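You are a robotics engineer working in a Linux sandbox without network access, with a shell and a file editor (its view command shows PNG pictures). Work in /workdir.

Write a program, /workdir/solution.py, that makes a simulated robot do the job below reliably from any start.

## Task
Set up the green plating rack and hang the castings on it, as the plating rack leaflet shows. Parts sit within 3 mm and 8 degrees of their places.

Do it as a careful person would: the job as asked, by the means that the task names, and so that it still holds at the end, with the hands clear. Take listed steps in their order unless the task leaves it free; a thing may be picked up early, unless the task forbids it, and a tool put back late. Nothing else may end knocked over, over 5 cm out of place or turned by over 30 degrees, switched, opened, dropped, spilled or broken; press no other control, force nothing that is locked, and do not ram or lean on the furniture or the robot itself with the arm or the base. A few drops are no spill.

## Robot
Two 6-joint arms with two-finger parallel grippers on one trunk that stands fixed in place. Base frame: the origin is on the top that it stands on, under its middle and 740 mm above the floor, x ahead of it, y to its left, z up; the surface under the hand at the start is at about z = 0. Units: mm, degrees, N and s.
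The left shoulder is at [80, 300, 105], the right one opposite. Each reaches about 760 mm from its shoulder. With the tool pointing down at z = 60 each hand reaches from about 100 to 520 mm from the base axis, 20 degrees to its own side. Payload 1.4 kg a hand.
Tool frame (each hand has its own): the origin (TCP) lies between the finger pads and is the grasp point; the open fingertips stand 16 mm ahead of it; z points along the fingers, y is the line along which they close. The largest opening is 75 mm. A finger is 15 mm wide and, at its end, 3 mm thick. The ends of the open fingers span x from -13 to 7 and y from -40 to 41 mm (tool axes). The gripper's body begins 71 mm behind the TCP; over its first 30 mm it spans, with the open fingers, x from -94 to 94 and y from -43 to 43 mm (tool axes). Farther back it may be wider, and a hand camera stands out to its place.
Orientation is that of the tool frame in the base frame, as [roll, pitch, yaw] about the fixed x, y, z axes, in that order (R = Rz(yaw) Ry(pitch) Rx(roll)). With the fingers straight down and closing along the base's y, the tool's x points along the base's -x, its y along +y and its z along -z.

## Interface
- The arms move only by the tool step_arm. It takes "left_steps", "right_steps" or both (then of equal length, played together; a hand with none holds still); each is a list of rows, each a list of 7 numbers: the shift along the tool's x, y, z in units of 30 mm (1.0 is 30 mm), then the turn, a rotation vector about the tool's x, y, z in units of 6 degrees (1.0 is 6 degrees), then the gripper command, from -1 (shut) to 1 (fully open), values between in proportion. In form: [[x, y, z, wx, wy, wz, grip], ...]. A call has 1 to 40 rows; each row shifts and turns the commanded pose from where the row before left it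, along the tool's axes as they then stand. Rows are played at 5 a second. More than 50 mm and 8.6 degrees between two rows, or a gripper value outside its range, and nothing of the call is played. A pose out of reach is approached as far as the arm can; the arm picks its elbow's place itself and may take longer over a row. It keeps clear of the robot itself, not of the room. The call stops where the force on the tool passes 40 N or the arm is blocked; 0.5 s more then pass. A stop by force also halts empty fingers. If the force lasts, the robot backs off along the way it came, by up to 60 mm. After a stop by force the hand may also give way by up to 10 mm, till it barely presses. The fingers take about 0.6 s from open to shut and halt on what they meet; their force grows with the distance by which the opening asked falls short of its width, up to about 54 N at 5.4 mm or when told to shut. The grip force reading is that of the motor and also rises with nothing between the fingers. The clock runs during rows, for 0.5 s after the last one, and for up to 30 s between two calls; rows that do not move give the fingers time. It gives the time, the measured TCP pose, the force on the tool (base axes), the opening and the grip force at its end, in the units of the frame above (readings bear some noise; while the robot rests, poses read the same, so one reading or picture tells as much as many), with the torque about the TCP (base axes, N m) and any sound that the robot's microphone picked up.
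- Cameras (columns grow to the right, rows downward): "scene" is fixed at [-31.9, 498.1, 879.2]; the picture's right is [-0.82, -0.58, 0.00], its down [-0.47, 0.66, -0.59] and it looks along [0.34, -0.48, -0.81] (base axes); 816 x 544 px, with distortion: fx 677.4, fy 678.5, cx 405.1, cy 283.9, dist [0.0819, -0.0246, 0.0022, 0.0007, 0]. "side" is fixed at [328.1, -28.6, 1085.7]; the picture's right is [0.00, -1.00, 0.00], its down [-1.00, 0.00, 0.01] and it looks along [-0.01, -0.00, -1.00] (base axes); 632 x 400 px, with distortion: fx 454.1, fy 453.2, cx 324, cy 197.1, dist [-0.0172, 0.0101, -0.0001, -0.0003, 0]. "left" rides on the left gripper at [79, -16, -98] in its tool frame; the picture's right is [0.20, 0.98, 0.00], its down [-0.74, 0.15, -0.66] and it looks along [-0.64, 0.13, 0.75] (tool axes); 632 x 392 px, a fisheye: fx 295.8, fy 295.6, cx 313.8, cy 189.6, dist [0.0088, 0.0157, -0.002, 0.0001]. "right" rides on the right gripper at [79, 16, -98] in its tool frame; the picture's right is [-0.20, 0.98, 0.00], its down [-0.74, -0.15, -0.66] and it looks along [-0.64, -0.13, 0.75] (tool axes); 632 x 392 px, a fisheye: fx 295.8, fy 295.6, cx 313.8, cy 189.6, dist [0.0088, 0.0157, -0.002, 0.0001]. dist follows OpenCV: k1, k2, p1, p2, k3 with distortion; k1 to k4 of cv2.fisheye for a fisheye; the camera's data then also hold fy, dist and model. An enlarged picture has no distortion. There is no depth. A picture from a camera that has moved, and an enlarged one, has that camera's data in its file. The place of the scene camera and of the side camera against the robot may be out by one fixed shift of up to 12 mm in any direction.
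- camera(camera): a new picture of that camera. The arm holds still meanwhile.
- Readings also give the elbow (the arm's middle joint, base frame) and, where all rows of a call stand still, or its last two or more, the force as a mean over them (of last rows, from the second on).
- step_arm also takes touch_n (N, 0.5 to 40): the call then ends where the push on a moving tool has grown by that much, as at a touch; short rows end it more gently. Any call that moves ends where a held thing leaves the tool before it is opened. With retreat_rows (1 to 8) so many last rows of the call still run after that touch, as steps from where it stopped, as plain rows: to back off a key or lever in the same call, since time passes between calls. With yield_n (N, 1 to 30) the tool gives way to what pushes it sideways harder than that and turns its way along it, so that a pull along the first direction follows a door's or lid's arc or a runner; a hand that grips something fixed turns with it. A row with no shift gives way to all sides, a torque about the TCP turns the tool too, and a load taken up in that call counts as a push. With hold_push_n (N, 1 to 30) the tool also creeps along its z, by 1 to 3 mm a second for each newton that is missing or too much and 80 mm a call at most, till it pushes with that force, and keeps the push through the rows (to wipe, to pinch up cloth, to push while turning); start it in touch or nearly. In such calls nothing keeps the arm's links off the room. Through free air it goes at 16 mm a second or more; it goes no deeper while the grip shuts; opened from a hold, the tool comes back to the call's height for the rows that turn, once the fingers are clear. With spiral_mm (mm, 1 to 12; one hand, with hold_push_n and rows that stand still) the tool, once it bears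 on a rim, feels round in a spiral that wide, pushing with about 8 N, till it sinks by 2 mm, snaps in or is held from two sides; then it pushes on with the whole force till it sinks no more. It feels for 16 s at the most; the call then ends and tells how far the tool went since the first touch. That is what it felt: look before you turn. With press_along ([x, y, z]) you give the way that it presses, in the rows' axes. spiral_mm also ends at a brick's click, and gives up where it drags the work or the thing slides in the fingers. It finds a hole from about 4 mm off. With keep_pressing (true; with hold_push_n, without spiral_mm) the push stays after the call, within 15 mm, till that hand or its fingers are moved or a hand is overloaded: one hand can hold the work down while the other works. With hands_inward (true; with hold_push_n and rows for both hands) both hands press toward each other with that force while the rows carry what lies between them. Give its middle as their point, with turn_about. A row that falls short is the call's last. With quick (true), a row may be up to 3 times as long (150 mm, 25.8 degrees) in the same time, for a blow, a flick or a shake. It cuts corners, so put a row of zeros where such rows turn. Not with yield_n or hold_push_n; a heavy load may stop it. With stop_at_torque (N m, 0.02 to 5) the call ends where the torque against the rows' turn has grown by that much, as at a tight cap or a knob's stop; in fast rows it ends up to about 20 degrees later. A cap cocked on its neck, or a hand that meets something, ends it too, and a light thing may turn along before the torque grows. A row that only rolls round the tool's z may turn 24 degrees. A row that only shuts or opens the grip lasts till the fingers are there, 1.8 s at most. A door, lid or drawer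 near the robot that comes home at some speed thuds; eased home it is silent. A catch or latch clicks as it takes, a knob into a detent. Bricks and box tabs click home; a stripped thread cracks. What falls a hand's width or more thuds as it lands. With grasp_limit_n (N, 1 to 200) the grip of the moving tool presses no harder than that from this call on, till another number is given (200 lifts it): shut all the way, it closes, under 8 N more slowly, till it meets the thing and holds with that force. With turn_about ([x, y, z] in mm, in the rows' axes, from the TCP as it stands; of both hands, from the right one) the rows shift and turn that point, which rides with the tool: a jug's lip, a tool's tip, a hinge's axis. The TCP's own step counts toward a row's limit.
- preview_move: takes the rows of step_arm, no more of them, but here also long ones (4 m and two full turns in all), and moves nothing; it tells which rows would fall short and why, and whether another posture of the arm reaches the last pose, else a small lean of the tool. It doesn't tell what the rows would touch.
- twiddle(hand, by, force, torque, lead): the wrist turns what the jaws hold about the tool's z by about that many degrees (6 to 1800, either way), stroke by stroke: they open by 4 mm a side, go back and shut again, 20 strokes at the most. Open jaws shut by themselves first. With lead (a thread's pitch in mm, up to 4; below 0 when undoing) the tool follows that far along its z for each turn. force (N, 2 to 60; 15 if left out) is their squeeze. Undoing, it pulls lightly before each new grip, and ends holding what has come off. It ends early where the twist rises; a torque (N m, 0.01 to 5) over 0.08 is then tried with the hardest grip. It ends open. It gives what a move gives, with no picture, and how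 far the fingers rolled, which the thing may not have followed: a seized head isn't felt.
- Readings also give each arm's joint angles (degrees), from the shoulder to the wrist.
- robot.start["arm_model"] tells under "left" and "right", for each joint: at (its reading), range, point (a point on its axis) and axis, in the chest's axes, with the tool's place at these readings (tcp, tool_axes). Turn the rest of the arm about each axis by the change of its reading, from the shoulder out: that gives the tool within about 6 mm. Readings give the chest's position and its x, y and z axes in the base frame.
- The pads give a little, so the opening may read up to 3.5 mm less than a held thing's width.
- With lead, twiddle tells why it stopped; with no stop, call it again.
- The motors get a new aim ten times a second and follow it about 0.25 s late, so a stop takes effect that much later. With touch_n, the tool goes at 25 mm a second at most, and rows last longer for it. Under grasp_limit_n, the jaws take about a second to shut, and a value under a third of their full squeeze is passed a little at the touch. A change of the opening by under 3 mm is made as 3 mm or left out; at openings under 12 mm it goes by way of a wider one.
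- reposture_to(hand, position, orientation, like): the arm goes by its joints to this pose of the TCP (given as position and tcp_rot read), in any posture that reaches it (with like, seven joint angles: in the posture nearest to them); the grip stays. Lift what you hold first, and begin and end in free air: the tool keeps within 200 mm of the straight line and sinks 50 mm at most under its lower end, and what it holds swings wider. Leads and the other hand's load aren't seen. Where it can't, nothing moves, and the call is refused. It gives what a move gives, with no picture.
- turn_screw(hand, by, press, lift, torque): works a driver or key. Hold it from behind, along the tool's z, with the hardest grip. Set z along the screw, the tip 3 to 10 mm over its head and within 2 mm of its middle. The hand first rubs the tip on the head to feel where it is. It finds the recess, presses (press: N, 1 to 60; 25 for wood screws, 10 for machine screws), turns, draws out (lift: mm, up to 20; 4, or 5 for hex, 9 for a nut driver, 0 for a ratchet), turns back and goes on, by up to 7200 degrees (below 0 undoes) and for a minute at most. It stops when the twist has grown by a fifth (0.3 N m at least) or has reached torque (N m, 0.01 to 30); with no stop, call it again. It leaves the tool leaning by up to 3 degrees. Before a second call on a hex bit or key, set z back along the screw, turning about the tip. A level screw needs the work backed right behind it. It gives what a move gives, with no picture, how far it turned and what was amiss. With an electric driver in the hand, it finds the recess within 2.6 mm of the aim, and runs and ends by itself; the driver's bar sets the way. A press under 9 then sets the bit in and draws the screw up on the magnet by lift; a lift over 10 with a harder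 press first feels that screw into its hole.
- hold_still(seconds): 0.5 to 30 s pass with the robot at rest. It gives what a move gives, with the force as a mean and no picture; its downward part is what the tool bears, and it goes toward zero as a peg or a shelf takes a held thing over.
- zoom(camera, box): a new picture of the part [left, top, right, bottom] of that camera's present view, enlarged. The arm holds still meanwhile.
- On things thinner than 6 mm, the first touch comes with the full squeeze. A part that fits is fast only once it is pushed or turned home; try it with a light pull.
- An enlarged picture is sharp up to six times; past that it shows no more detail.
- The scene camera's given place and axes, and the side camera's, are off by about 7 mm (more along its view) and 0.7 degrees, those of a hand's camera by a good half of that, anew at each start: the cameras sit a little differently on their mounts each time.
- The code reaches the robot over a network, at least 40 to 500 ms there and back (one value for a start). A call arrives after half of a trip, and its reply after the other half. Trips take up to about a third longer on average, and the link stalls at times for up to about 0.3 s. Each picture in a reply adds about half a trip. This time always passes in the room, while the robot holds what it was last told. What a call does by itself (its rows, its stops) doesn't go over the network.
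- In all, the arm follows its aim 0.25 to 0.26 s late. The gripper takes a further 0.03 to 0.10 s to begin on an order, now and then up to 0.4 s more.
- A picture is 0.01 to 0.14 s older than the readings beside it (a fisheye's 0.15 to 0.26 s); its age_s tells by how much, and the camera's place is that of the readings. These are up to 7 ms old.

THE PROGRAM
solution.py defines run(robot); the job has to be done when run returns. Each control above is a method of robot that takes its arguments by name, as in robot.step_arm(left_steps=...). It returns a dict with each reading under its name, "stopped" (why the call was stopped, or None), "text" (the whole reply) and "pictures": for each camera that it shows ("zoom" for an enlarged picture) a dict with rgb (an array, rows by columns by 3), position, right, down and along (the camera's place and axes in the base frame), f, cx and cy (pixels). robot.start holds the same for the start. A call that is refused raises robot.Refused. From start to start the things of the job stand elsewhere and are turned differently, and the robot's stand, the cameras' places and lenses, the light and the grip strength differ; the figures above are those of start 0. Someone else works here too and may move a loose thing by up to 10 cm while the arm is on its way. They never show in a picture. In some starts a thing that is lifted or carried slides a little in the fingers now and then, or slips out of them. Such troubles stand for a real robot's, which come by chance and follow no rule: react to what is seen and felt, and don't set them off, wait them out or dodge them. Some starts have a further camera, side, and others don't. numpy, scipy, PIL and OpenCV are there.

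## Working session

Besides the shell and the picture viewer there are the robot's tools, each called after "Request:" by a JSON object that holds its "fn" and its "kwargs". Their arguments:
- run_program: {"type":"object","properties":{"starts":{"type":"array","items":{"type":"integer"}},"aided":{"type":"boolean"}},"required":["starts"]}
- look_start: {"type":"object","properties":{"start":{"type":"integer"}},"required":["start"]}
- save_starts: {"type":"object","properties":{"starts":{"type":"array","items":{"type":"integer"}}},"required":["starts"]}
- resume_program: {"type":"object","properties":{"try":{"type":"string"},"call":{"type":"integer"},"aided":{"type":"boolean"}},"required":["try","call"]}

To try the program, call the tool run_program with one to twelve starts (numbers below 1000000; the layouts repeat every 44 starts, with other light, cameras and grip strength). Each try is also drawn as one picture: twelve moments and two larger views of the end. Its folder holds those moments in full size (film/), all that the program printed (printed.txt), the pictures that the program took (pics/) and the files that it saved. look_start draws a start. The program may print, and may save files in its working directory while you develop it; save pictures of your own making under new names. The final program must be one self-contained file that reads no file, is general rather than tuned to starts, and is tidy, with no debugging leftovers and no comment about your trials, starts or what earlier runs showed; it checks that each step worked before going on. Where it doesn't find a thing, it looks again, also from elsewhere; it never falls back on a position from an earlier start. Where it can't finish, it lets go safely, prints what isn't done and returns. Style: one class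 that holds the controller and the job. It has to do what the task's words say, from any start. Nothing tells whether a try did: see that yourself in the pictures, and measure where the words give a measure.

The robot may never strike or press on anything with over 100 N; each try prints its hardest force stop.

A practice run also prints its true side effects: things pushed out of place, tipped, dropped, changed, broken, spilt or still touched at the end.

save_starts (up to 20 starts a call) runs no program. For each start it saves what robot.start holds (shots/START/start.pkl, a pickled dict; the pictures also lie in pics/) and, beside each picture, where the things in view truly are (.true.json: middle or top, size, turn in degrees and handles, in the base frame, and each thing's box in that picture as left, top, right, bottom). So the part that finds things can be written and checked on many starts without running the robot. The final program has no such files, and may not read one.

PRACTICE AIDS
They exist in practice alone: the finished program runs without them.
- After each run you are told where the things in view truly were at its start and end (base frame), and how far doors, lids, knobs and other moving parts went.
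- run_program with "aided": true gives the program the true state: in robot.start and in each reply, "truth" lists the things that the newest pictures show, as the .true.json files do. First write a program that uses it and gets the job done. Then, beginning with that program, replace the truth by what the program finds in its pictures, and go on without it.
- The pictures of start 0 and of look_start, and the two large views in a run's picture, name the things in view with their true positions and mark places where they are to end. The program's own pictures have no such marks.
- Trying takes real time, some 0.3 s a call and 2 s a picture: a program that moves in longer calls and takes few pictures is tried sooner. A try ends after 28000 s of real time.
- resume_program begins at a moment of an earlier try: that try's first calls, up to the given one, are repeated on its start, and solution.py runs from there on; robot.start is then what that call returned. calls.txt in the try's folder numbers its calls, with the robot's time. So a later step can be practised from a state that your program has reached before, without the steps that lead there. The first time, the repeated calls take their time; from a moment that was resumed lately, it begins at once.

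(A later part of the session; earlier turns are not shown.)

```bash
cd /workdir && cat > lg.sh <<'E'
#!/bin/bash
# compact log of a run
sed -E 's/\[ +/[/g; s/ +\]/]/g; s/ +/ /g; s/([ \[-])0\./\1./g; s/([0-9])\. /\1 /g; s/-?\. /0 /g; s/ [0-9]+s\/[0-9]+\]/]/; s/ v[0-9]+(left|right)//; s/sight_//; s/ sc / /' /workdir/runs/$(printf %03d $1)_*/log.txt
E
chmod +x lg.sh; ./lg.sh 15 | sed -n '/plan/,$p' | grep -v 'travel$\| rack \[' | head -95; tail -1 runs/015*/log.txt; grep '!!' runs/015*/log.txt | tail -3
```

```text
[53] plan bar
[53] -> left [363 230 9.] grasp [0 62 12 120 120 -15.] via False 4.3
[53] pick left bar b"EO=\xdd\xf0\x1f\x91\xbc\xff\xff\xff\xff\xff\xff\xef?\xf0\x89\x1d*(\x14q<F\xa7\x8d\xd0C\x0e\xa1\xbc%\xbay\x9f\xa9\x0c\xef?\x06\\\x143&\xa6\x91<\x1d\xb9\xe4\xf2K\xf7\xce\xbf\xc5\xd1\xe4\xe8d\xf7N@\x1d\xb9\xe4\xf2K\xf7\xce\xbf\x00\x00\x00\x00\x00\x00\x00\x00%\xbay\x9f\xa9\x0c\xef\xbf\x80\xdefg\\\xc5'@\x00\x00\x00\x00\x00\x00\x00\x00\x00\x00\x00\x00\x00\x00\x00\x00\x00\x00\x00\x00\x00\x00\x00\x00\x00\x00\x00\x00\x00\x00\xf0?"
[53] travel right
[54] travel left
[56] fit#41 part bar .95 n170 [363.7 233 7.7 87.]
[58] fit#42 part bar .58 n134 [363.6 233.5 7.8 86.7]
[59] settle 0 [.1 -.5 -.9 .2 .1 -.2] -> [.1 -.5 -.9 .2 .1 -.2] F [-.4, -1.2, 1.8]
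[60] grip 0 5.5
[62] fit#43 held bar .94 n52 [.66 1.96 .23 .47 .01 .26]
[62] seat_part left bar
[62] travel left
[64] fit#44 rack green .96 n256 [-2.05 -1.87 -.72 -.37 .25 -.16]
[65] fit#45 held bar 1.00 n50 [-.05 .68 -.7 .8 .14 .13]
[67] fit#46 rack green .96 n240 [-1.47 .3 -1.15 .03 .28 .05]
[68] fit#47 held bar 1.00 n40 [.06 -.05 .17 -.04 .01 .05]
[70] settle 2 [-.9 1.1 -4.2 .9 .4 -.1] -> [0 .7 -.8 0 .2 .1] F [2.6, -2.5, .9]
[71] settle 0 [.5 1.5 -.9 .3 -.1 .1] -> [.5 1.5 -.9 .3 -.1 .1] F [1.1, -.1, 2.4]
[74] fit#48 rack green .98 n220 [-1.31 -.7 .17 -.19 .2 -.07]
[75] fit#49 held bar 1.00 n24 [.02 -.01 -.14 .01 -.05 -.03]
[75] held_miss [.5 -.7 .4 -.8 -.1 .1] F [.1, -.3, 1.3]
[76] grip 20.0 20.4
[77] inspect left bar
[78] fit#50 rack green .96 n326 [-.94 .15 -.99 .03 .25 -.04]
[79] fit#51 part bar 1.00 n101 [328.9 36.4 71.4 -1.2]
[79] MISS bar [.3 -.8 .4] [.9 .7]
[79] plan bar
[79] -> left [411 297 9.] grasp [0 62 12 120 120 -15.] via False 5.4
[79] pick left bar b"EO=\xdd\xf0\x1f\x91\xbc\xff\xff\xff\xff\xff\xff\xef?\xf0\x89\x1d*(\x14q<F\xa7\x8d\xd0C\x0e\xa1\xbc%\xbay\x9f\xa9\x0c\xef?\x06\\\x143&\xa6\x91<\x1d\xb9\xe4\xf2K\xf7\xce\xbf\xc5\xd1\xe4\xe8d\xf7N@\x1d\xb9\xe4\xf2K\xf7\xce\xbf\x00\x00\x00\x00\x00\x00\x00\x00%\xbay\x9f\xa9\x0c\xef\xbf\x80\xdefg\\\xc5'@\x00\x00\x00\x00\x00\x00\x00\x00\x00\x00\x00\x00\x00\x00\x00\x00\x00\x00\x00\x00\x00\x00\x00\x00\x00\x00\x00\x00\x00\x00\xf0?"
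[79] travel left
[81] fit#52 part bar .97 n189 [409.3 300.4 7.4 91.7]
[83] fit#53 part bar .74 n144 [408 300.6 8 91.8]
[85] settle 1 [-.2 -2.1 -.4 0 -.1 .4] -> [0 -1 .5 .4 -.2 -.1] F [-.1, -.7, 1.6]
[86] grip 0 5.5
[88] fit#54 held bar .94 n52 [.5 -.52 -.02 -.59 -.3 .17]
[88] seat_part left bar
[88] travel left
[91] fit#55 rack green .97 n397 [-.11 -.7 .35 -.13 .05 -.03]
[92] fit#56 held bar 1.00 n41 [-.03 .7 -.36 .68 .25 .2]
[94] fit#57 rack green .94 n402 [.25 -.13 -.15 -.04 .03 .]
[95] fit#58 held bar 1.00 n41 [.08 -.04 .05 .02 0 .06]
[95] settle 0 [-.6 -.7 -1.4 .5 .3 -.1] -> [-.6 -.7 -1.4 .5 .3 -.1] F [4.6, -3.9, 1.3]
[96] settle 0 [-.3 -.1 -1 .2 0 -.1] -> [-.3 -.1 -1 .2 0 -.1] F [4.8, -3.0, 1.3]
[99] fit#59 rack green .90 n339 [-.07 -.41 .37 -.1 0 -.08]
[100] fit#60 held bar .96 n23 [0 -.01 -.1 .04 -.04 -.05]
[100] held_miss [.6 -.3 -.9 -.4 .1 -.] F [2.6, -1.1, 2.0]
[101] grip 20.0 20.4
[102] inspect left bar
[103] fit#61 rack green .96 n477 [-.44 .47 -.29 0 .11 .04]
[104] fit#62 part bar 1.00 n94 [374.5 36 120.1 -1.3]
[104] MISS bar [.8 -.3 -1.] [1.3 .2]
[104] plan bar
[104] recover
[104] plan bar
[104] recover
[104] plan bar
[104] recover
[104] plan bar
[104] recover
[104] plan bar
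[104] recover
[104] plan ring
[104] -> right [159 5 11.] grasp [-7 0 9 0 141 .] via False 3.2
[104] pick right ring b'(\xa3\x155a\xde\xe8\xbf\x00\x00\x00\x00\x00\x00\x00\x00\xbdzH\x84d#\xe4?\x91N\x92"\xc4"\x1a\xc0\x00\x00\x00\x00\x00\x00\x00\x00\x00\x00\x00\x00\x00\x00\xf0?\x00\x00\x00\x00\x00\x00\x00\x00\x00\x00\x00\x00\x00\x00\x00\x00\xbdzH\x84d#\xe4\xbf\x00\x00\x00\x00\x00\x00\x00\x00(\xa3\x155a\xde\xe8\xbf\x01$\xa1\xf8\xfd\xb9!@\x00\x00\x00\x00\x00\x00\x00\x00\x00\x00\x00\x00\x00\x00\x00\x00\x00\x00\x00\x00\x00\x00\x00\x00\x00\x00\x00\x00\x00\x00\xf0?'
[104] travel left
[105] travel right
[107] fit#63 part ring .93 n130 [156.4 5.4 14.5 56.]
[109] fit#64 part ring .95 n149 [155.5 5.3 14.1 56.3]
[110] settle 0 [.2 -1.5 .5 .1 .2 .5] -> [.2 -1.5 .5 .1 .2 .5] F [.8, .6, 2.6]
[111] grip 0 22.3
[113] fit#65 held ring .92 n107 [-.05 .32 -.38 .96 0 .74]
[113] seat_part right ring
[113] travel right
[115] fit#66 rack green .97 n526 [-.18 -2.11 1.11 -.12 .12 -.09]
[116] fit#67 held ring .92 n107 [.03 -.02 -.02 .62 .19 -.81]
[118] settle 1 [-1.3 2.1 -1.3 .2 -.1 -.2] -> [-.8 .5 -.4 -.2 .1 .2] F [-4.8, -7.6, -4.3]
[120] fit#68 rack green .87 n451 [.15 -.72 .12 -.03 -.03 .06]
[121] fit#69 held ring .92 n105 [.05 0 0 0 .12 .04]
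[121] settle 0 [-1.3 1.2 -.8 -.2 .1 -.1] -> [-1.3 1.2 -.8 -.2 .1 -.1] F [-4.6, -6.9, -3.7]
[127] settle 5 [-1.6 1.1 -5.1 -.6 .5 .2] -> [1.1 .1 .9 -.1 -.6 -.2] F [1.8, 2.1, -.2]
[127] held_miss [1.1 .4 1.8 -.1 -.6 -.1] F [1.8, 2.1, -.2]
[128] text step_arm ['heard: thud']
[128] grip 37.0 37.4
[129] inspect right ring
[130] fit#70 rack green .91 n506 [1.23 -1.19 1.38 .01 -.11 -.01]
[131] fit#71 part ring .00 n145 [407.6 112.7 157 -1.4]
[131] !! inspect the ring has not stayed in its seat
[131] recover
[131] plan ring
[131] -> right [272 -83 12.] grasp [-7 0 9 0 141 .] via False 4.7
[131] pick right ring b'(\xa3\x155a\xde\xe8\xbf\x00\x00\x00\x00\x00\x00\x00\x00\xbdzH\x84d#\xe4?\x91N\x92"\xc4"\x1a\xc0\x00\x00\x00\x00\x00\x00\x00\x00\x00\x00\x00\x00\x00\x00\xf0?\x00\x00\x00\x00\x00\x00\x00\x00\x00\x00\x00\x00\x00\x00\x00\x00\xbdzH\x84d#\xe4\xbf\x00\x00\x00\x00\x00\x00\x00\x00(\xa3\x155a\xde\xe8\xbf\x01$\xa1\xf8\xfd\xb9!@\x00\x00\x00\x00\x00\x00\x00\x00\x00\x00\x00\x00\x00\x00\x00\x00\x00\x00\x00\x00\x00\x00\x00\x00\x00\x00\x00\x00\x00\x00\xf0?'
[131] travel right
[133] fit#72 part ring .90 n130 [269.1 -85.1 12.8 88.9]
[135] fit#73 part ring .81 n147 [268.7 -85.3 12.3 88.3]
[136] settle 0 [.6 -.1 .7 0 .2 -.1] -> [.6 -.1 .7 0 .2 -.1] F [.1, -1.2, 2.8]

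[176 333s/318] !! inspect the ring has not stayed in its seat
[202 378s/363] !! inspect the ring has not stayed in its seat
[245 471s/468] !! seat_part the medium hoop does not go into its seat
```

```bash
cd /workdir && python3 - <<'E'
from ed import *
rep("name=pose.tobytes()","key=pose.tobytes()");rep("count(grasp.name)","count(grasp.key)");rep("plan.grasp.name","plan.grasp.key")
E
cat > x.py <<'E'
from v import *
D=load(15);j=job(D);a=j.arms[0];j.arms[1].held=None;seat=j.seats[2]
for tilt in(4,14,24,34,44,50):
    g=grasp(frame(0,60,0,rz=-90),tilt,1,12,6,0);T=j.rack.pose@seat.pose@g.pose
    P=j.way_in('bar',T,True)[::-1]+[T@frame(z=-BACK_OFF)];q=angles_for(1,np.array(P))-j.errors[:6]
    print(tilt,q[0].round(),q[:,3].round(),[round(j.gap(j.body_balls(a,x,p,20),MAST),1) for p,x in zip(P,q)],bool(j.best_reach(a,'bar',j.loose('bar')[0].pose,g,False,j.loose('bar')[0])))
for m in D['mv']:
    if m[0]=='drive' and m[7] in(3,5) and m[1]=='right': print(m[7],'want',(m[4][-1]-m[2]),'got',m[6]-m[2],'lag',m[5]-m[6])
print(j.arms[1].lag.T)
E
python3 x.py
```

```text
Traceback (most recent call last):
  File "/workdir/x.py", line 6, in <module>
    print(tilt,q[0].round(),q[:,3].round(),[round(j.gap(j.body_balls(a,x,p,20),MAST),1) for p,x in zip(P,q)],bool(j.best_reach(a,'bar',j.loose('bar')[0].pose,g,False,j.loose('bar')[0])))
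                                                        ~~~~~~~~~~~~^^^^^^^^^^
  File "/tmp/all.py", line 747, in body_balls
    return np.vstack([np.c_[apply(tool, hand[:, :3]), hand[:, 3]], link_balls(chain(arm.side, q))[10:]])
                                                                   ~~~~~~~~~~^^^^^^^^^^^^^^^^^^^^
  File "/tmp/all.py", line 287, in link_balls
    for k in np.linspace(0, 1, 2 + int(norm(b - a) / 45))])
                                   ~~~^^^^^^^^^^^^^^^^^^
ValueError: cannot convert float NaN to integer
```

```bash
cd /workdir && sed -i 's/for p,x in zip(P,q)\]/for p,x in zip(P,q) if leeway(x)>-90]/' x.py && python3 x.py | sed -E 's/ +/ /g; s/np.float64//g'
```

```text
4 [-34. nan nan nan 3. 55.] [nan nan nan nan] [] True
14 [-31. 38. 40. 94. 12. 58.] [94. nan nan nan] [(9.8)] True
24 [-27. 30. 53. 84. 22. 61.] [ 84. 92. 104. 96.] [(9.2), 10.0, 10.0, 10.0] True
34 [-23. 25. 63. 77. 32. 63.] [77. 83. 90. 87.] [(0.3), 10.0, 10.0, 10.0] True
44 [-18. 21. 72. 70. 42. 65.] [70. 76. 81. 80.] [(-8.4), (8.1), 10.0, (6.1)] True
50 [-16. 19. 77. 66. 48. 66.] [66. 72. 77. 77.] [(-9.6), (3.4), 10.0, (6.1)] False
5.0 want [-0.22 0. -0.34 0.47 0. -0.49] got [-0.21 0.14 -0.59 0.69 -0.3 -0.7 ] lag [-0.39 1.11 -0.96 0.86 -0.37 -0.43]
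3.0 want [-0. -1.83 4.44 -3.09 -0.08 -0.17] got [-0.07 -1.04 3.91 -2.65 -0.31 -0.31] lag [-0.34 -2.17 1.19 -1.24 -0.44 -0.53]
5.0 want [ 0. 0. -0.93 0.69 0.79 0. ] got [-0.08 -0.85 -0.58 0.39 0.42 -0.3 ] lag [-0.26 -1.33 -1.52 1.3 1.13 -0.23]
5.0 want [ 0. 0. 1.25 -1.11 0. -0.22] got [-0.02 -0.08 2.01 -1.4 0.18 -0.5 ] lag [-0.23 -1.24 -0.1 -0.52 0.96 -0.38]
5.0 want [ 0. 0. -0.56 0.44 -0.32 1.08] got [ 0. 0.08 -1.53 0.98 -0.37 1. ] lag [-0.24 -1.32 -0.2 0.47 -0.57 0.69]
5.0 want [ 0. 0. 0.77 -0.67 0. -0.56] got [ 0.03 -0.07 1.31 -1.21 -0.11 -0.9 ] lag [-0.27 -1.25 0.12 -0.26 -0.46 -0.33]
5.0 want [ 0. 0. -0.36 0.68 0.46 0.97] got [ 0.02 0.02 -0.44 0.51 0.8 1. ] lag [-0.29 -1.27 -1.09 1.17 0.42 0.57]
5.0 want [ 0.61 0. 0. 0. 1.27 -0.88] got [ 0.63 0.49 -0.99 0.92 1.22 -0.61] lag [ 0.36 1.14 -1.15 0.84 0.74 -0.89]
3.0 want [-0.23 0.37 0.21 -0.2 -0.08 0.14] got [-0.35 0.12 2.08 -1.07 0.09 0.1 ] lag [-0.31 1.79 -1.37 0.37 0.65 0.54]
5.0 want [ 0. 0. -1.25 0.47 0. -0.32] got [-0. 0.34 -0.27 0.11 -0. -0.3 ] lag [-0.31 1.45 -2.55 1.67 0.65 -0.64]
5.0 want [ 0. 0. -1.66 0.86 0. 0. ] got [-0.01 0.32 -2.18 1.22 0. -0.1 ] lag [-0.3 1.13 -1.04 0.95 0.65 -0.53]
5.0 want [-0.46 0. 0. -0.15 -0.98 -0.85] got [-0.5 -0.01 0.05 -0.45 -1.09 -1.21] lag [-0.35 1.06 -1.1 -0.32 -0.54 -0.3 ]
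3.0 want [ 0.06 -0.71 2.18 -1.71 -0.37 0.54] got [-0.09 -0.78 1.98 -1.52 -0.61 0.3 ] lag [-0.26 -1.79 0.73 -0.81 -0.41 0.84]
5.0 want [0.22 0. 0.26 0. 0. 0.28] got [ 0.11 0.01 0.04 0.03 -0. 0.2 ] lag [ 0.56 0.68 0.84 -0.51 0.73 0.77]
5.0 want [-0.66 0. 0. 0.42 -1.06 0. ] got [-0.66 0.05 0.2 0.72 -1.07 0.29] lag [-0.38 0.63 0.64 0.86 -0.57 0.48]
5.0 want [ 1.06 0. 0. -0.73 1.68 0. ] got [ 0.96 -0.02 -0.03 -0.52 1.78 0.01] lag [ 0.55 0.65 0.67 -0.63 0.66 0.47]
5.0 want [ 0. 0. 0. 0. 0.72 -0.36] got [-0.11 -0.04 0.04 0.17 0.7 -0.41] lag [-0.23 0.82 -0.51 0.61 0.8 -0.5 ]
3.0 want [ 0.26 0.3 0.51 -0.66 -0.22 -0.2 ] got [ 0.36 0.26 1.19 -0.85 -0.39 -0.09] lag [ 0.39 1.1 0.02 -0.34 -0.3 -0.65]
5.0 want [ 0. 0. -0.5 0. -0.15 0. ] got [ 0. 0.22 -0.5 -0.01 -0.33 -0.29] lag [ 0.39 0.88 -1.13 -0.32 -0.29 -0.36]
5.0 want [ 0. 0. -0.43 0.45 0.35 0. ] got [-0.01 -0. -0.39 0.52 0.4 -0. ] lag [ 0.39 0.88 -1.18 1.19 0.72 -0.36]
[[ 0.43 0.1 0.6 0.67 0.61 0.62]
 [ 0. 0.13 0.04 0.19 0.19 0. ]
 [ 0.08 -0.32 -0.3 0.58 0.18 0.07]
 [ 0. -0.02 -0.01 -0.04 -0.04 -0. ]]
```

```bash
cd /workdir && cat > x.py <<'E'
from v import *
from util import plot
D=load(15);ims=[]
for h in('left','right'):
  M=[m for m in D['mv'] if m[0]=='drive' and m[1]==h];sd=1 if h=='left' else -1
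  for k in range(6):
    tau=np.array([gravity(chain(sd,m[6]))[k] if k not in(0,5) else i for i,m in enumerate(M)]);lag=np.array([(m[5]-m[6])[k] for m in M]);d=np.array([(m[6]-m[2])[k] for m in M])
    ims.append(plot([(tau[s],lag[s]) for s in(d>1.5,d<-1.5,(d>.25)&(d<=1.5),(d<-.25)&(d>=-1.5))],f'{h[0]}{k+1}',265,260,yr=(-2.5,2.5)))
show(ims,6)
for m in M[7:26]: print(m[7],m[6].round()[1:4],'daim',(m[5]-m[3])[1:4],'dq',(m[6]-m[2])[1:4],'lag',(m[5]-m[6]))
E
python3 x.py | sed -E 's/ +/ /g'
```

```text
36.0 [-25. 110. 80.] daim [ 0. 0. -1.61] dq [-0.23 0.08 -0.28] lag [ 0.51 -0.28 0.6 -0.74 0.44 0.4 ]
36.0 [-25. 110. 80.] daim [0. 0. 0.] dq [ 0.11 0.2 -0.21] lag [-0.59 -0.39 0.4 -0.53 -0.55 -0.48]
36.0 [-12. 134. 20.] daim [ 13.73 24.75 -60.02] dq [ 12.84 24.22 -59.46] lag [ 0.41 0.54 0.91 -1.06 0.49 0.41]
7.0 [ -9. 140. 12.] daim [ 3.67 5.04 -8.08] dq [ 3.56 5.27 -8.41] lag [ 0.5 0.65 0.68 -0.73 0.41 0.73]
7.0 [ -8. 142. 8.] daim [ 0.62 2.44 -3.91] dq [ 0.74 2.38 -3.73] lag [ 0.67 0.53 0.74 -0.9 0.84 0.43]
10.0 [-13. 135. 20.] daim [-6.24 -8.89 13.99] dq [-4.71 -7.16 12.34] lag [-0.04 -0.9 -1.06 0.79 0.65 -0.33]
24.0 [38. 46. 69.] daim [ 53.25 -90.16 49.12] dq [ 50.93 -89.44 48.45] lag [-0.39 1.42 -1.78 1.46 0.79 0.83]
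6.0 [41. 42. 69.] daim [ 2.88 -3.21 -2.4 ] dq [ 3.04 -3.72 -0.39] lag [-0.43 1.26 -1.28 -0.55 -0.67 -0.89]
5.0 [41. 41. 69.] daim [ 0. -0.27 2.1 ] dq [ 0.14 -0.59 0.69] lag [-0.39 1.11 -0.96 0.86 -0.37 -0.43]
6.0 [46. 34. 71.] daim [ 4.6 -7.63 1.95] dq [ 4.51 -7.52 1.97] lag [-0.41 1.21 -1.07 0.84 -0.74 -0.72]
3.0 [45. 38. 69.] daim [-4.42 6.17 -4.74] dq [-1.04 3.91 -2.65] lag [-0.34 -2.17 1.19 -1.24 -0.44 -0.53]
5.0 [44. 37. 69.] daim [ 0. -3.29 2.93] dq [-0.85 -0.58 0.39] lag [-0.26 -1.33 -1.52 1.3 1.13 -0.23]
5.0 [44. 39. 68.] daim [ 0. 3.43 -3.22] dq [-0.08 2.01 -1.4 ] lag [-0.23 -1.24 -0.1 -0.52 0.96 -0.38]
5.0 [44. 38. 68.] daim [ 0. -1.63 1.96] dq [ 0.08 -1.53 0.98] lag [-0.24 -1.32 -0.2 0.47 -0.57 0.69]
5.0 [44. 39. 67.] daim [ 0. 1.63 -1.94] dq [-0.07 1.31 -1.21] lag [-0.27 -1.25 0.12 -0.26 -0.46 -0.33]
5.0 [44. 38. 68.] daim [ 0. -1.65 1.94] dq [ 0.02 -0.44 0.51] lag [-0.29 -1.27 -1.09 1.17 0.42 0.57]
10.0 [43. 33. 75.] daim [-0.77 -5.66 7.18] dq [-0.68 -5.78 7.31] lag [ 0.47 -1.36 -0.98 1.04 0.7 0.52]
36.0 [ -8. 130. 33.] daim [-51.1 98.92 -43.57] dq [-51.3 97. -41.68] lag [-0.42 -1.16 0.94 -0.84 -0.76 -0.6 ]
7.0 [ -6. 136. 24.] daim [ 3.8 6.2 -8.62] dq [ 2.04 6.7 -9.22] lag [ 0.37 0.59 0.43 -0.24 0.78 0.37]
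```

View /workdir/m.png

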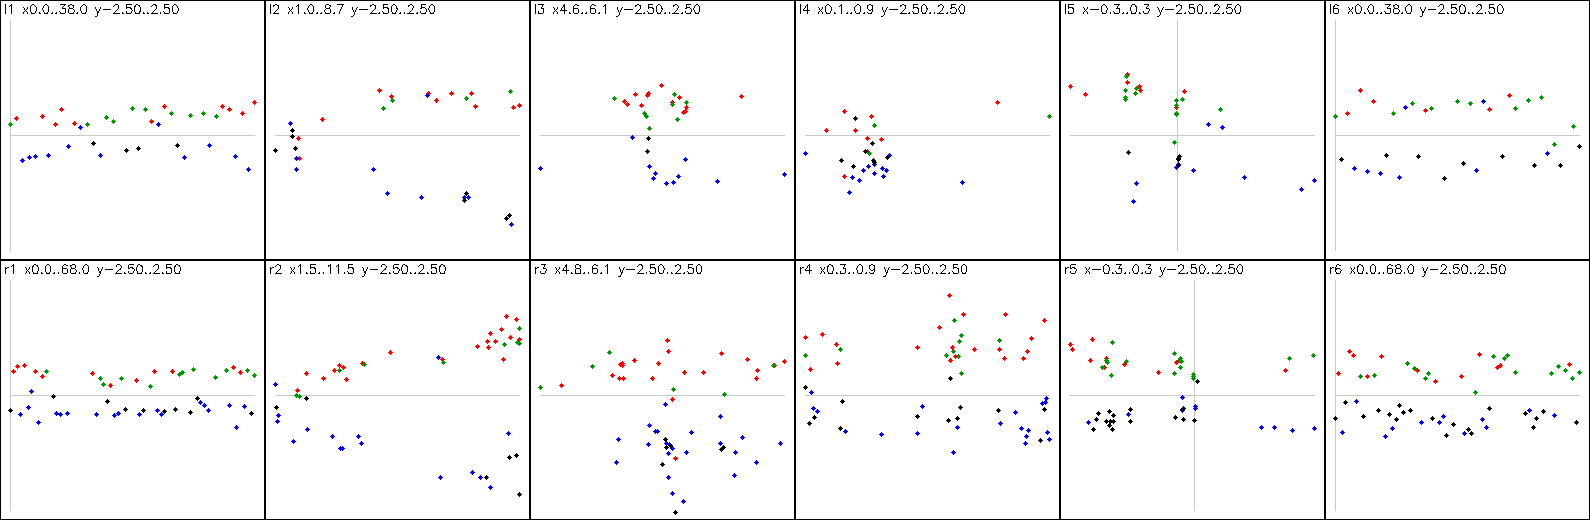

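```bash
cd /workdir && cat mk.sh && wc -l src/* t.py && cat src/p0.py src/p1.py
```

```text
#!/bin/bash
# mk.sh [test file] : dev build;  mk.sh final : clean build
cd /workdir
if [ "$1" = final ]; then cat src/p*.py > solution.py; else cat src/p*.py src/over.txt src/dbg.txt ${1:-t.py} > solution.py; fi
python3 -m py_compile solution.py && wc -l solution.py
   66 src/dbg.txt
   14 src/over.txt
  124 src/p0.py
  180 src/p1.py
  208 src/p2.py
  331 src/p3.py
  353 src/p4.py
  338 src/p5.py
    4 t.py
 1618 total
"""Sets up the plating rack: three bars, twelve castings and two hooks.

Every thing is found by fitting the outline of its shape to enlarged pictures.  The rack's frame doubles as the
gauge by which the arms and the cameras are calibrated.  Lengths are in mm, angles in degrees, poses are 4 x 4.
"""
import functools
import itertools
from types import SimpleNamespace as Bag

import cv2
import numpy as np
from numpy.linalg import inv, norm
from scipy import ndimage
from scipy.sparse.csgraph import dijkstra
from scipy.spatial import ConvexHull
from scipy.spatial.distance import cdist
from scipy.spatial.transform import Rotation

# ---------------------------------------------------------------- poses and kinematics

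UP = np.array([0., 0., 1.])
JOINTS = [((60, 300, 104.9), 2), ((20, 0, 0), 1), ((0, 0, 264), 1), ((-60, 0, 245), 1), ((0, 0, 74), 0),
          ((0, 0, 0), 2)]  # each joint's offset from the one before, and its axis
TCP = np.array([44, 0, 166.27])
LOWEST = np.array([-148., -88, 25, -88, -84, -118])
HIGHEST = np.array([148., 118, 175, 88, 84, 118])


def unit(v):
    v = np.asarray(v, float)
    return v / (norm(v, axis=-1, keepdims=True) + 1e-12)


def frame(x=0., y=0., z=0., rx=0., ry=0., rz=0.):
    """The pose with this position and rotation vector."""
    pose = np.eye(4)
    pose[:3, :3] = cv2.Rodrigues(np.radians([rx, ry, rz]))[0]
    pose[:3, 3] = x, y, z
    return pose


def twist(pose):
    """The six numbers from which frame() makes this pose."""
    return np.r_[pose[:3, 3], np.degrees(cv2.Rodrigues(pose[:3, :3].copy())[0].ravel())]


def apply(pose, points):
    return np.asarray(points, float) @ pose[:3, :3].T + pose[:3, 3]


def heading(pose):
    return np.degrees(np.arctan2(pose[1, 0], pose[0, 0]))


def carrier(about):
    """Takes a small motion from the frame `about` into the frame in which that is given."""
    carry = np.kron(np.eye(2), about[:3, :3])
    carry[:3, 3:] = np.radians(np.cross(about[:3, 3], about[:3, :3].T).T)
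    return carry


def spread(sigmas, about=np.eye(4)):
    """The covariance of a small motion whose six parts are independent in the frame `about`."""
    return carrier(about) @ np.diag(np.square(sigmas)) @ carrier(about).T


def chain(side, q):
    """The frames of the six joints and of the tool."""
    pose, frames = np.eye(4), []
    for (offset, axis), angle in zip(JOINTS, np.radians(q)):
        step, a, b = np.eye(4), (axis + 1) % 3, (axis + 2) % 3
        step[a, a] = step[b, b] = np.cos(angle)
        step[b, a], step[a, b] = np.sin(angle), -np.sin(angle)
        step[:3, 3] = offset[0], side * offset[1], offset[2]
        pose = pose @ step
        frames.append(pose)
    tool = pose.copy()
    tool[:3, 3] = apply(pose, TCP)
    return np.array(frames + [tool])


def joint_axes(frames):
    return np.array([pose[:3, axis] for pose, (_, axis) in zip(frames, JOINTS)])


def jacobian(frames, point):
    """Shift of `point` and turn of the tool, in base axes, for a degree of each joint."""
    axes = joint_axes(frames)
    return np.vstack([np.radians(np.cross(axes, point - frames[:6, :3, 3])).T, axes.T])


def gravity(frames):
    """The rough torque (N m) that the arm's own weight puts on each joint."""
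    at = frames[:6, :3, 3]
    masses = np.array([0, 1.4, 1., .8, 0, .8])
    centres = np.vstack([(at[:5] + at[1:]) / 2, apply(frames[5], [3, 0, 70])])
    levers = np.einsum('jk,jkc->jc', np.triu(np.tile(masses, (6, 1))), centres[None] - at[:, None])
    return 9.81e-3 * (np.cross(UP, levers) * joint_axes(frames)).sum(1)


def angles_for(side, pose):
    """The joint angles for one tool pose or a stack of them; NaN where it is out of reach."""
    axes = pose[..., :3, :3]
    wrist = pose[..., :3, 3] - axes @ TCP - np.multiply(JOINTS[0][0], [1, side, 1])
    swing = np.arctan2(wrist[..., 1], wrist[..., 0])
    cos, sin = np.cos(swing)[..., None], np.sin(swing)[..., None]
    out, across = cos * axes[..., 0, :] + sin * axes[..., 1, :], cos * axes[..., 1, :] - sin * axes[..., 0, :]
    pitch = np.arctan2(out[..., 2], axes[..., 2, 2]) % (2 * np.pi)
    reach = np.hypot(wrist[..., 0], wrist[..., 1]) - 20 - 74 * np.sin(pitch)
    height = wrist[..., 2] - 74 * np.cos(pitch)
    upper, fore = 264, np.hypot(60, 245)
    bend = (reach ** 2 + height ** 2 - upper ** 2 - fore ** 2) / (2 * upper * fore)
    bend = np.arccos(np.where(abs(bend) <= 1, bend, np.nan))
    shoulder = np.arctan2(reach, height) - np.arctan2(fore * np.sin(bend), upper + fore * np.cos(bend))
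    elbow = bend + np.arctan2(60, 245)
    return np.degrees(np.stack([swing, shoulder, elbow, pitch - shoulder - elbow,
                                -np.arcsin(np.clip(across[..., 2], -1, 1)),
                                np.arctan2(across[..., 0], across[..., 1])], -1))


def leeway(q):
    """How many degrees are left to the nearest joint limit."""
    return np.nan_to_num(np.minimum(q - LOWEST, HIGHEST - q), nan=-99.).min(-1)


# ---------------------------------------------------------------- shapes
# A shape has edges (rows of point, tangent, two limits for the outward normal, radius), convex hulls that
# paint it into a picture, and rounded boxes (pose, half sizes and radius) for keeping clear of it.

CORNERS = np.array(list(itertools.product((-1., 1.), repeat=3)))


def edge_rows(points, tangent, limit_a=0., limit_b=0., radius=0.):
    rows = np.zeros((len(points), 13))
    rows[:, :3], rows[:, 3:6], rows[:, 6:9], rows[:, 9:12], rows[:, 12] = points, tangent, limit_a, limit_b, radius
    return rows


def dotted(a, b, spacing):
    count = max(1, round(norm(b - a) / spacing))
    return a + (b - a) * ((np.arange(count) + .5) / count)[:, None]


def convex(points, spacing=3., radius=0.):
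    points = np.array(points, float)
    hull, edges = ConvexHull(points), []
    for i, neighbours in enumerate(hull.neighbors):
        for j in neighbours[neighbours > i]:
            m, n = hull.equations[[i, j], :3]
            if m @ n < .9999:
                a, b = points[np.intersect1d(hull.simplices[i], hull.simplices[j])]
                edges.append(edge_rows(dotted(a, b, spacing), unit(b - a), m - n * (m @ n), n - m * (m @ n), radius))
    return Bag(edges=np.vstack(edges), hulls=[points], boxes=[])


def brick(corner_a, corner_b, spacing=3., radius=.5):
    middle, half = np.add(corner_a, corner_b) / 2, abs(np.subtract(corner_a, corner_b)) / 2 - radius
    return Bag(edges=convex(middle + CORNERS * half, spacing, radius).edges,
               hulls=[middle + CORNERS * (half + .7 * radius)], boxes=[(frame(*middle), [*half, radius])])


def rod(a, b, radius, spacing=4., ends=False):
    a, b = np.array(a, float), np.array(b, float)
    pose, along = frame(*(a + b) / 2), unit(b - a)
    first = unit(np.cross(along, np.eye(3)[np.argmin(abs(along))]))
    pose[:3, :3] = np.array([first, np.cross(along, first), along]).T
    angles = np.arange(16)[:, None] * np.pi / 8
    spokes = np.cos(angles) * pose[:3, 0] + np.sin(angles) * pose[:3, 1]
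    edges = [edge_rows(dotted(a, b, spacing), along, radius=radius)]
    if ends:
        edges += [edge_rows(end + radius * spokes, np.cross(along, spokes), way, spokes)
                  for end, way in ((a, -along), (b, along))]
    size = [radius / 4, radius / 4, max(0, norm(b - a) / 2 - .75 * radius), .75 * radius]
    return Bag(edges=np.vstack(edges), hulls=[np.vstack([a + radius * spokes, b + radius * spokes])],
               boxes=[(pose, size if ends else [0, 0, norm(b - a) / 2, radius])])


def union(pieces, colour):
    boxes = [box for piece in pieces for box in piece.boxes]
    hulls = np.array([np.resize(hull, (32, 3)) for piece in pieces for hull in piece.hulls])
    low, high = hulls.min((0, 1)), hulls.max((0, 1))
    edges = np.vstack([piece.edges for piece in pieces])
    sparse = np.unique((edges[:, :3] / 6).round(), axis=0, return_index=True)[1]
    return Bag(edges=edges, hulls=hulls, colour=colour, middle=(low + high) / 2, half=(high - low) / 2,
               box_poses=np.array([inv(pose) for pose, _ in boxes]), box_sizes=np.array([size for _, size in boxes]),
               balls=edges[sparse][:, [0, 1, 2, 12]])


# The rack's frame has its origin under the middle of its plate, x to the back and y to the left.
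POCKETS = [(-59.9, 77.06), (-14.9, 127.06), (30.1, 177.06)]  # x and top, from the low bar to the top bar
POCKET_DEPTH = 15.
POST_X, POST_Y, POST_TOP = 64., 108., 215.
PRONGS = (-78., -26., 26., 78.)
RADIUS = {'ring': 11.5, 'medium hoop': 15., 'large hoop': 18.}
WALL = 2.2


def rack_shape():
    pieces = [rod([63.9, -POST_Y, 190.3], [63.9, POST_Y, 190.3], 3.7)]
    rail_tops = [(x + 5.8, top - 19) for x, top in POCKETS[1:]] + [(67.2, 187.3)]
    for side in (-1, 1):
        y = side * POST_Y
        pieces += [rod([POST_X, y, 12], [POST_X, y, 193], 3.77), rod([-69.2, y, 12], [-58.4, y, 58], 3.77),
                   rod([POST_X, y, 193.3], [POST_X, y, POST_TOP], 6.76, 2, ends=True)]
        for (x, top), (rail_x, rail_z) in zip(POCKETS, rail_tops):
            pieces += [brick([x - 7.46, side * 100.1, top - 22.7], [x + 7.46, side * 119.8, top]),
                       rod([x + 6.3, y, top - 19], [rail_x, y, rail_z], 3.77)]
        for x in (-70, POST_X):
            pieces[0].boxes += brick([x - 8, y - 8, 0], [x + 8, y + 8, 10]).boxes
    pieces[0].boxes += brick([-85, -125, -9], [85, 125, 4]).boxes
    return union(pieces, 'green')


def bar_shape(colour):
    """Origin in its middle, y along it, prongs toward -x; with the edges of its green body or of its bare prongs."""
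    body = [brick([-3, -115.5, -9], [3, 115.5, 9], 2)]
    prongs = [brick([-25, y - 2.5, -9], [end, y + 2.5, top], 1.5, .2)
              for y in PRONGS for end, top in ((-3, -7), (-23.4, -3.5))]
    for piece in prongs if colour == 'green' else body:
        piece.edges = piece.edges[:0]
    shape = union(body + prongs, colour)
    shape.balls = np.vstack([shape.balls, [[x, y, -6.5, 2.5] for x in (-22.5, -13) for y in PRONGS]])
    return shape


def casting_shape(radius, colour):
    """Origin in the middle, axis along x."""
    section = [(way * x, radius - depth) for way in (-1, 1) for x, depth in ((3.2, WALL), (3.3, .4), (1.6, -.05))]
    angles = np.linspace(0, 2 * np.pi, 25)
    pieces = [convex([[x, r * np.cos(a), r * np.sin(a)] for x, r in section for a in pair], 1.6)
              for pair in zip(angles, angles[1:])]
    pieces[0].boxes = [(frame(rx=angle), [2.5, radius - 1, .4 * radius - 1, 1]) for angle in (0, 45, 90, 135)]
    return union(pieces, colour)


def hook_shape():
    """Origin in the middle of the collar, stem toward -z, curl toward +x."""
    curl = [[13 - 13 * np.cos(a), 0, 26 + 13 * np.sin(a)] for a in np.linspace(0, np.pi, 9)]
    wire = [[0, 0, 6.9]] + curl
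    pieces = [brick([-5.9, -5.9, -6.9], [5.9, 5.9, 6.9], 1.5), rod([0, 0, -23.8], [0, 0, -6.9], 2.9, 1.5, ends=True),
              rod(curl[-1], [26, 0, 16], 2.75, 1.5, ends=True)]
    return union(pieces + [rod(a, b, 2.75, 1.5) for a, b in zip(wire, wire[1:])], 'copper')


SHAPES = {'frame': rack_shape(), 'bar': bar_shape('green'), 'prongs': bar_shape('silver'), 'hook': hook_shape(),
          'ring': casting_shape(RADIUS['ring'], 'copper'),
          'medium hoop': casting_shape(RADIUS['medium hoop'], 'gold'),
          'large hoop': casting_shape(RADIUS['large hoop'], 'silver'),
          'tray': union([brick([-80, -76, 0], [80, 76, 12])], 'pale')}

# A finger's cross-sections in the tool frame, less their rounding: z, from x, to x, inner and outer face.
FINGER = np.array([[15.3, -2.9, 5.8, .76, 2.3], [6, -11.8, 6.3, .65, 3.8], [-8, -22.6, 6.2, .8, 6],
                   [-22, -34.8, 7, 1.6, 10.1], [-36, -50.2, 6.8, 3.2, 16.4], [-52, -94, 7.3, 3.2, 26],
                   [-66, -94, 7.3, 3.2, 27]])
FINGER_ROUNDING = .7


def hand_shape(opening):
    """The hand as its own camera sees it, with the edges of the fingers' ends."""
    pieces = [convex([[x, way * (opening / 2 + y), cut[0]] for cut in pair for x in cut[1:3] for y in cut[3:]],
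                     1.5, FINGER_ROUNDING) for way in (-1, 1) for pair in zip(FINGER, FINGER[1:])]
    shape = union(pieces + [brick([-94, -66, -88], [9, 66, -58])], 'dark')
    shape.edges = shape.edges[shape.edges[:, 2] > -33]
    return shape


@functools.lru_cache
def hand_balls(side, opening):
    """Balls (x, y, z, radius) that cover the hand, with a margin that grows away from the fingertips."""
    balls = []
    for z in (15.3, 11.5, 7, 1, -6, -15, -25, -36, -44, -52, -64):
        low, high, inner, outer = (np.interp(-z, -FINGER[:, 0], FINGER[:, k]) for k in range(1, 5))
        margin = FINGER_ROUNDING + .08 * (16 - z)
        balls += [[x, way * (opening / 2 + y), z, margin] for way in (-1, 1) for y in (inner, outer)
                  for x in np.linspace(low, high, 2 + int((high - low) / (7 + 2 * margin)))]
    balls += [[x, y, -74, 20] for x in np.linspace(-83, -4, 5) for y in np.linspace(-32, 32, 4)]
    balls += [[-44, 0, z, 42] for z in (-105, -135, -166)] + [[-82, 0, -97, 27]]
    balls += [[-15 + 103 * k, -18 * side * k, -120 + 12 * k, 16] for k in np.linspace(0, .8, 6)]
    return np.array(balls + [[88, -18 * side, -108, 24]])


def link_balls(frames):
    """Balls that cover an arm from its foot to its wrist."""
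    at = frames[:, :3, 3]
    spine = [at[0] * [1, 1, .4], at[1], at[2], apply(frames[2], [-60, 0, 50]), at[3], at[4]]
    return np.array([[*(a + (b - a) * k), 50] for a, b in zip(spine, spine[1:])
                     for k in np.linspace(0, 1, 2 + int(norm(b - a) / 45))])


def box_distance(points, half):
    outside = abs(points) - half
    return norm(np.maximum(outside, 0), axis=-1) + np.minimum(outside.max(-1), 0)


def gap_to(shape, pose, balls, enough):
    """The least distance from the balls to a shape, or `enough` where it is more."""
    points = (balls[:, :3] - pose[:3, 3]) @ pose[:3, :3]
    near = box_distance(points - shape.middle, shape.half) - balls[:, 3] < enough + shape.half.max() / 5
    if not near.any():
        return enough
    local = points[near] @ shape.box_poses[:, :3, :3].transpose(0, 2, 1) + shape.box_poses[:, None, :3, 3]
    sizes = shape.box_sizes[:, None]
    return min(enough, (box_distance(local, sizes[..., :3]) - sizes[..., 3] - balls[near, 3]).min())
```

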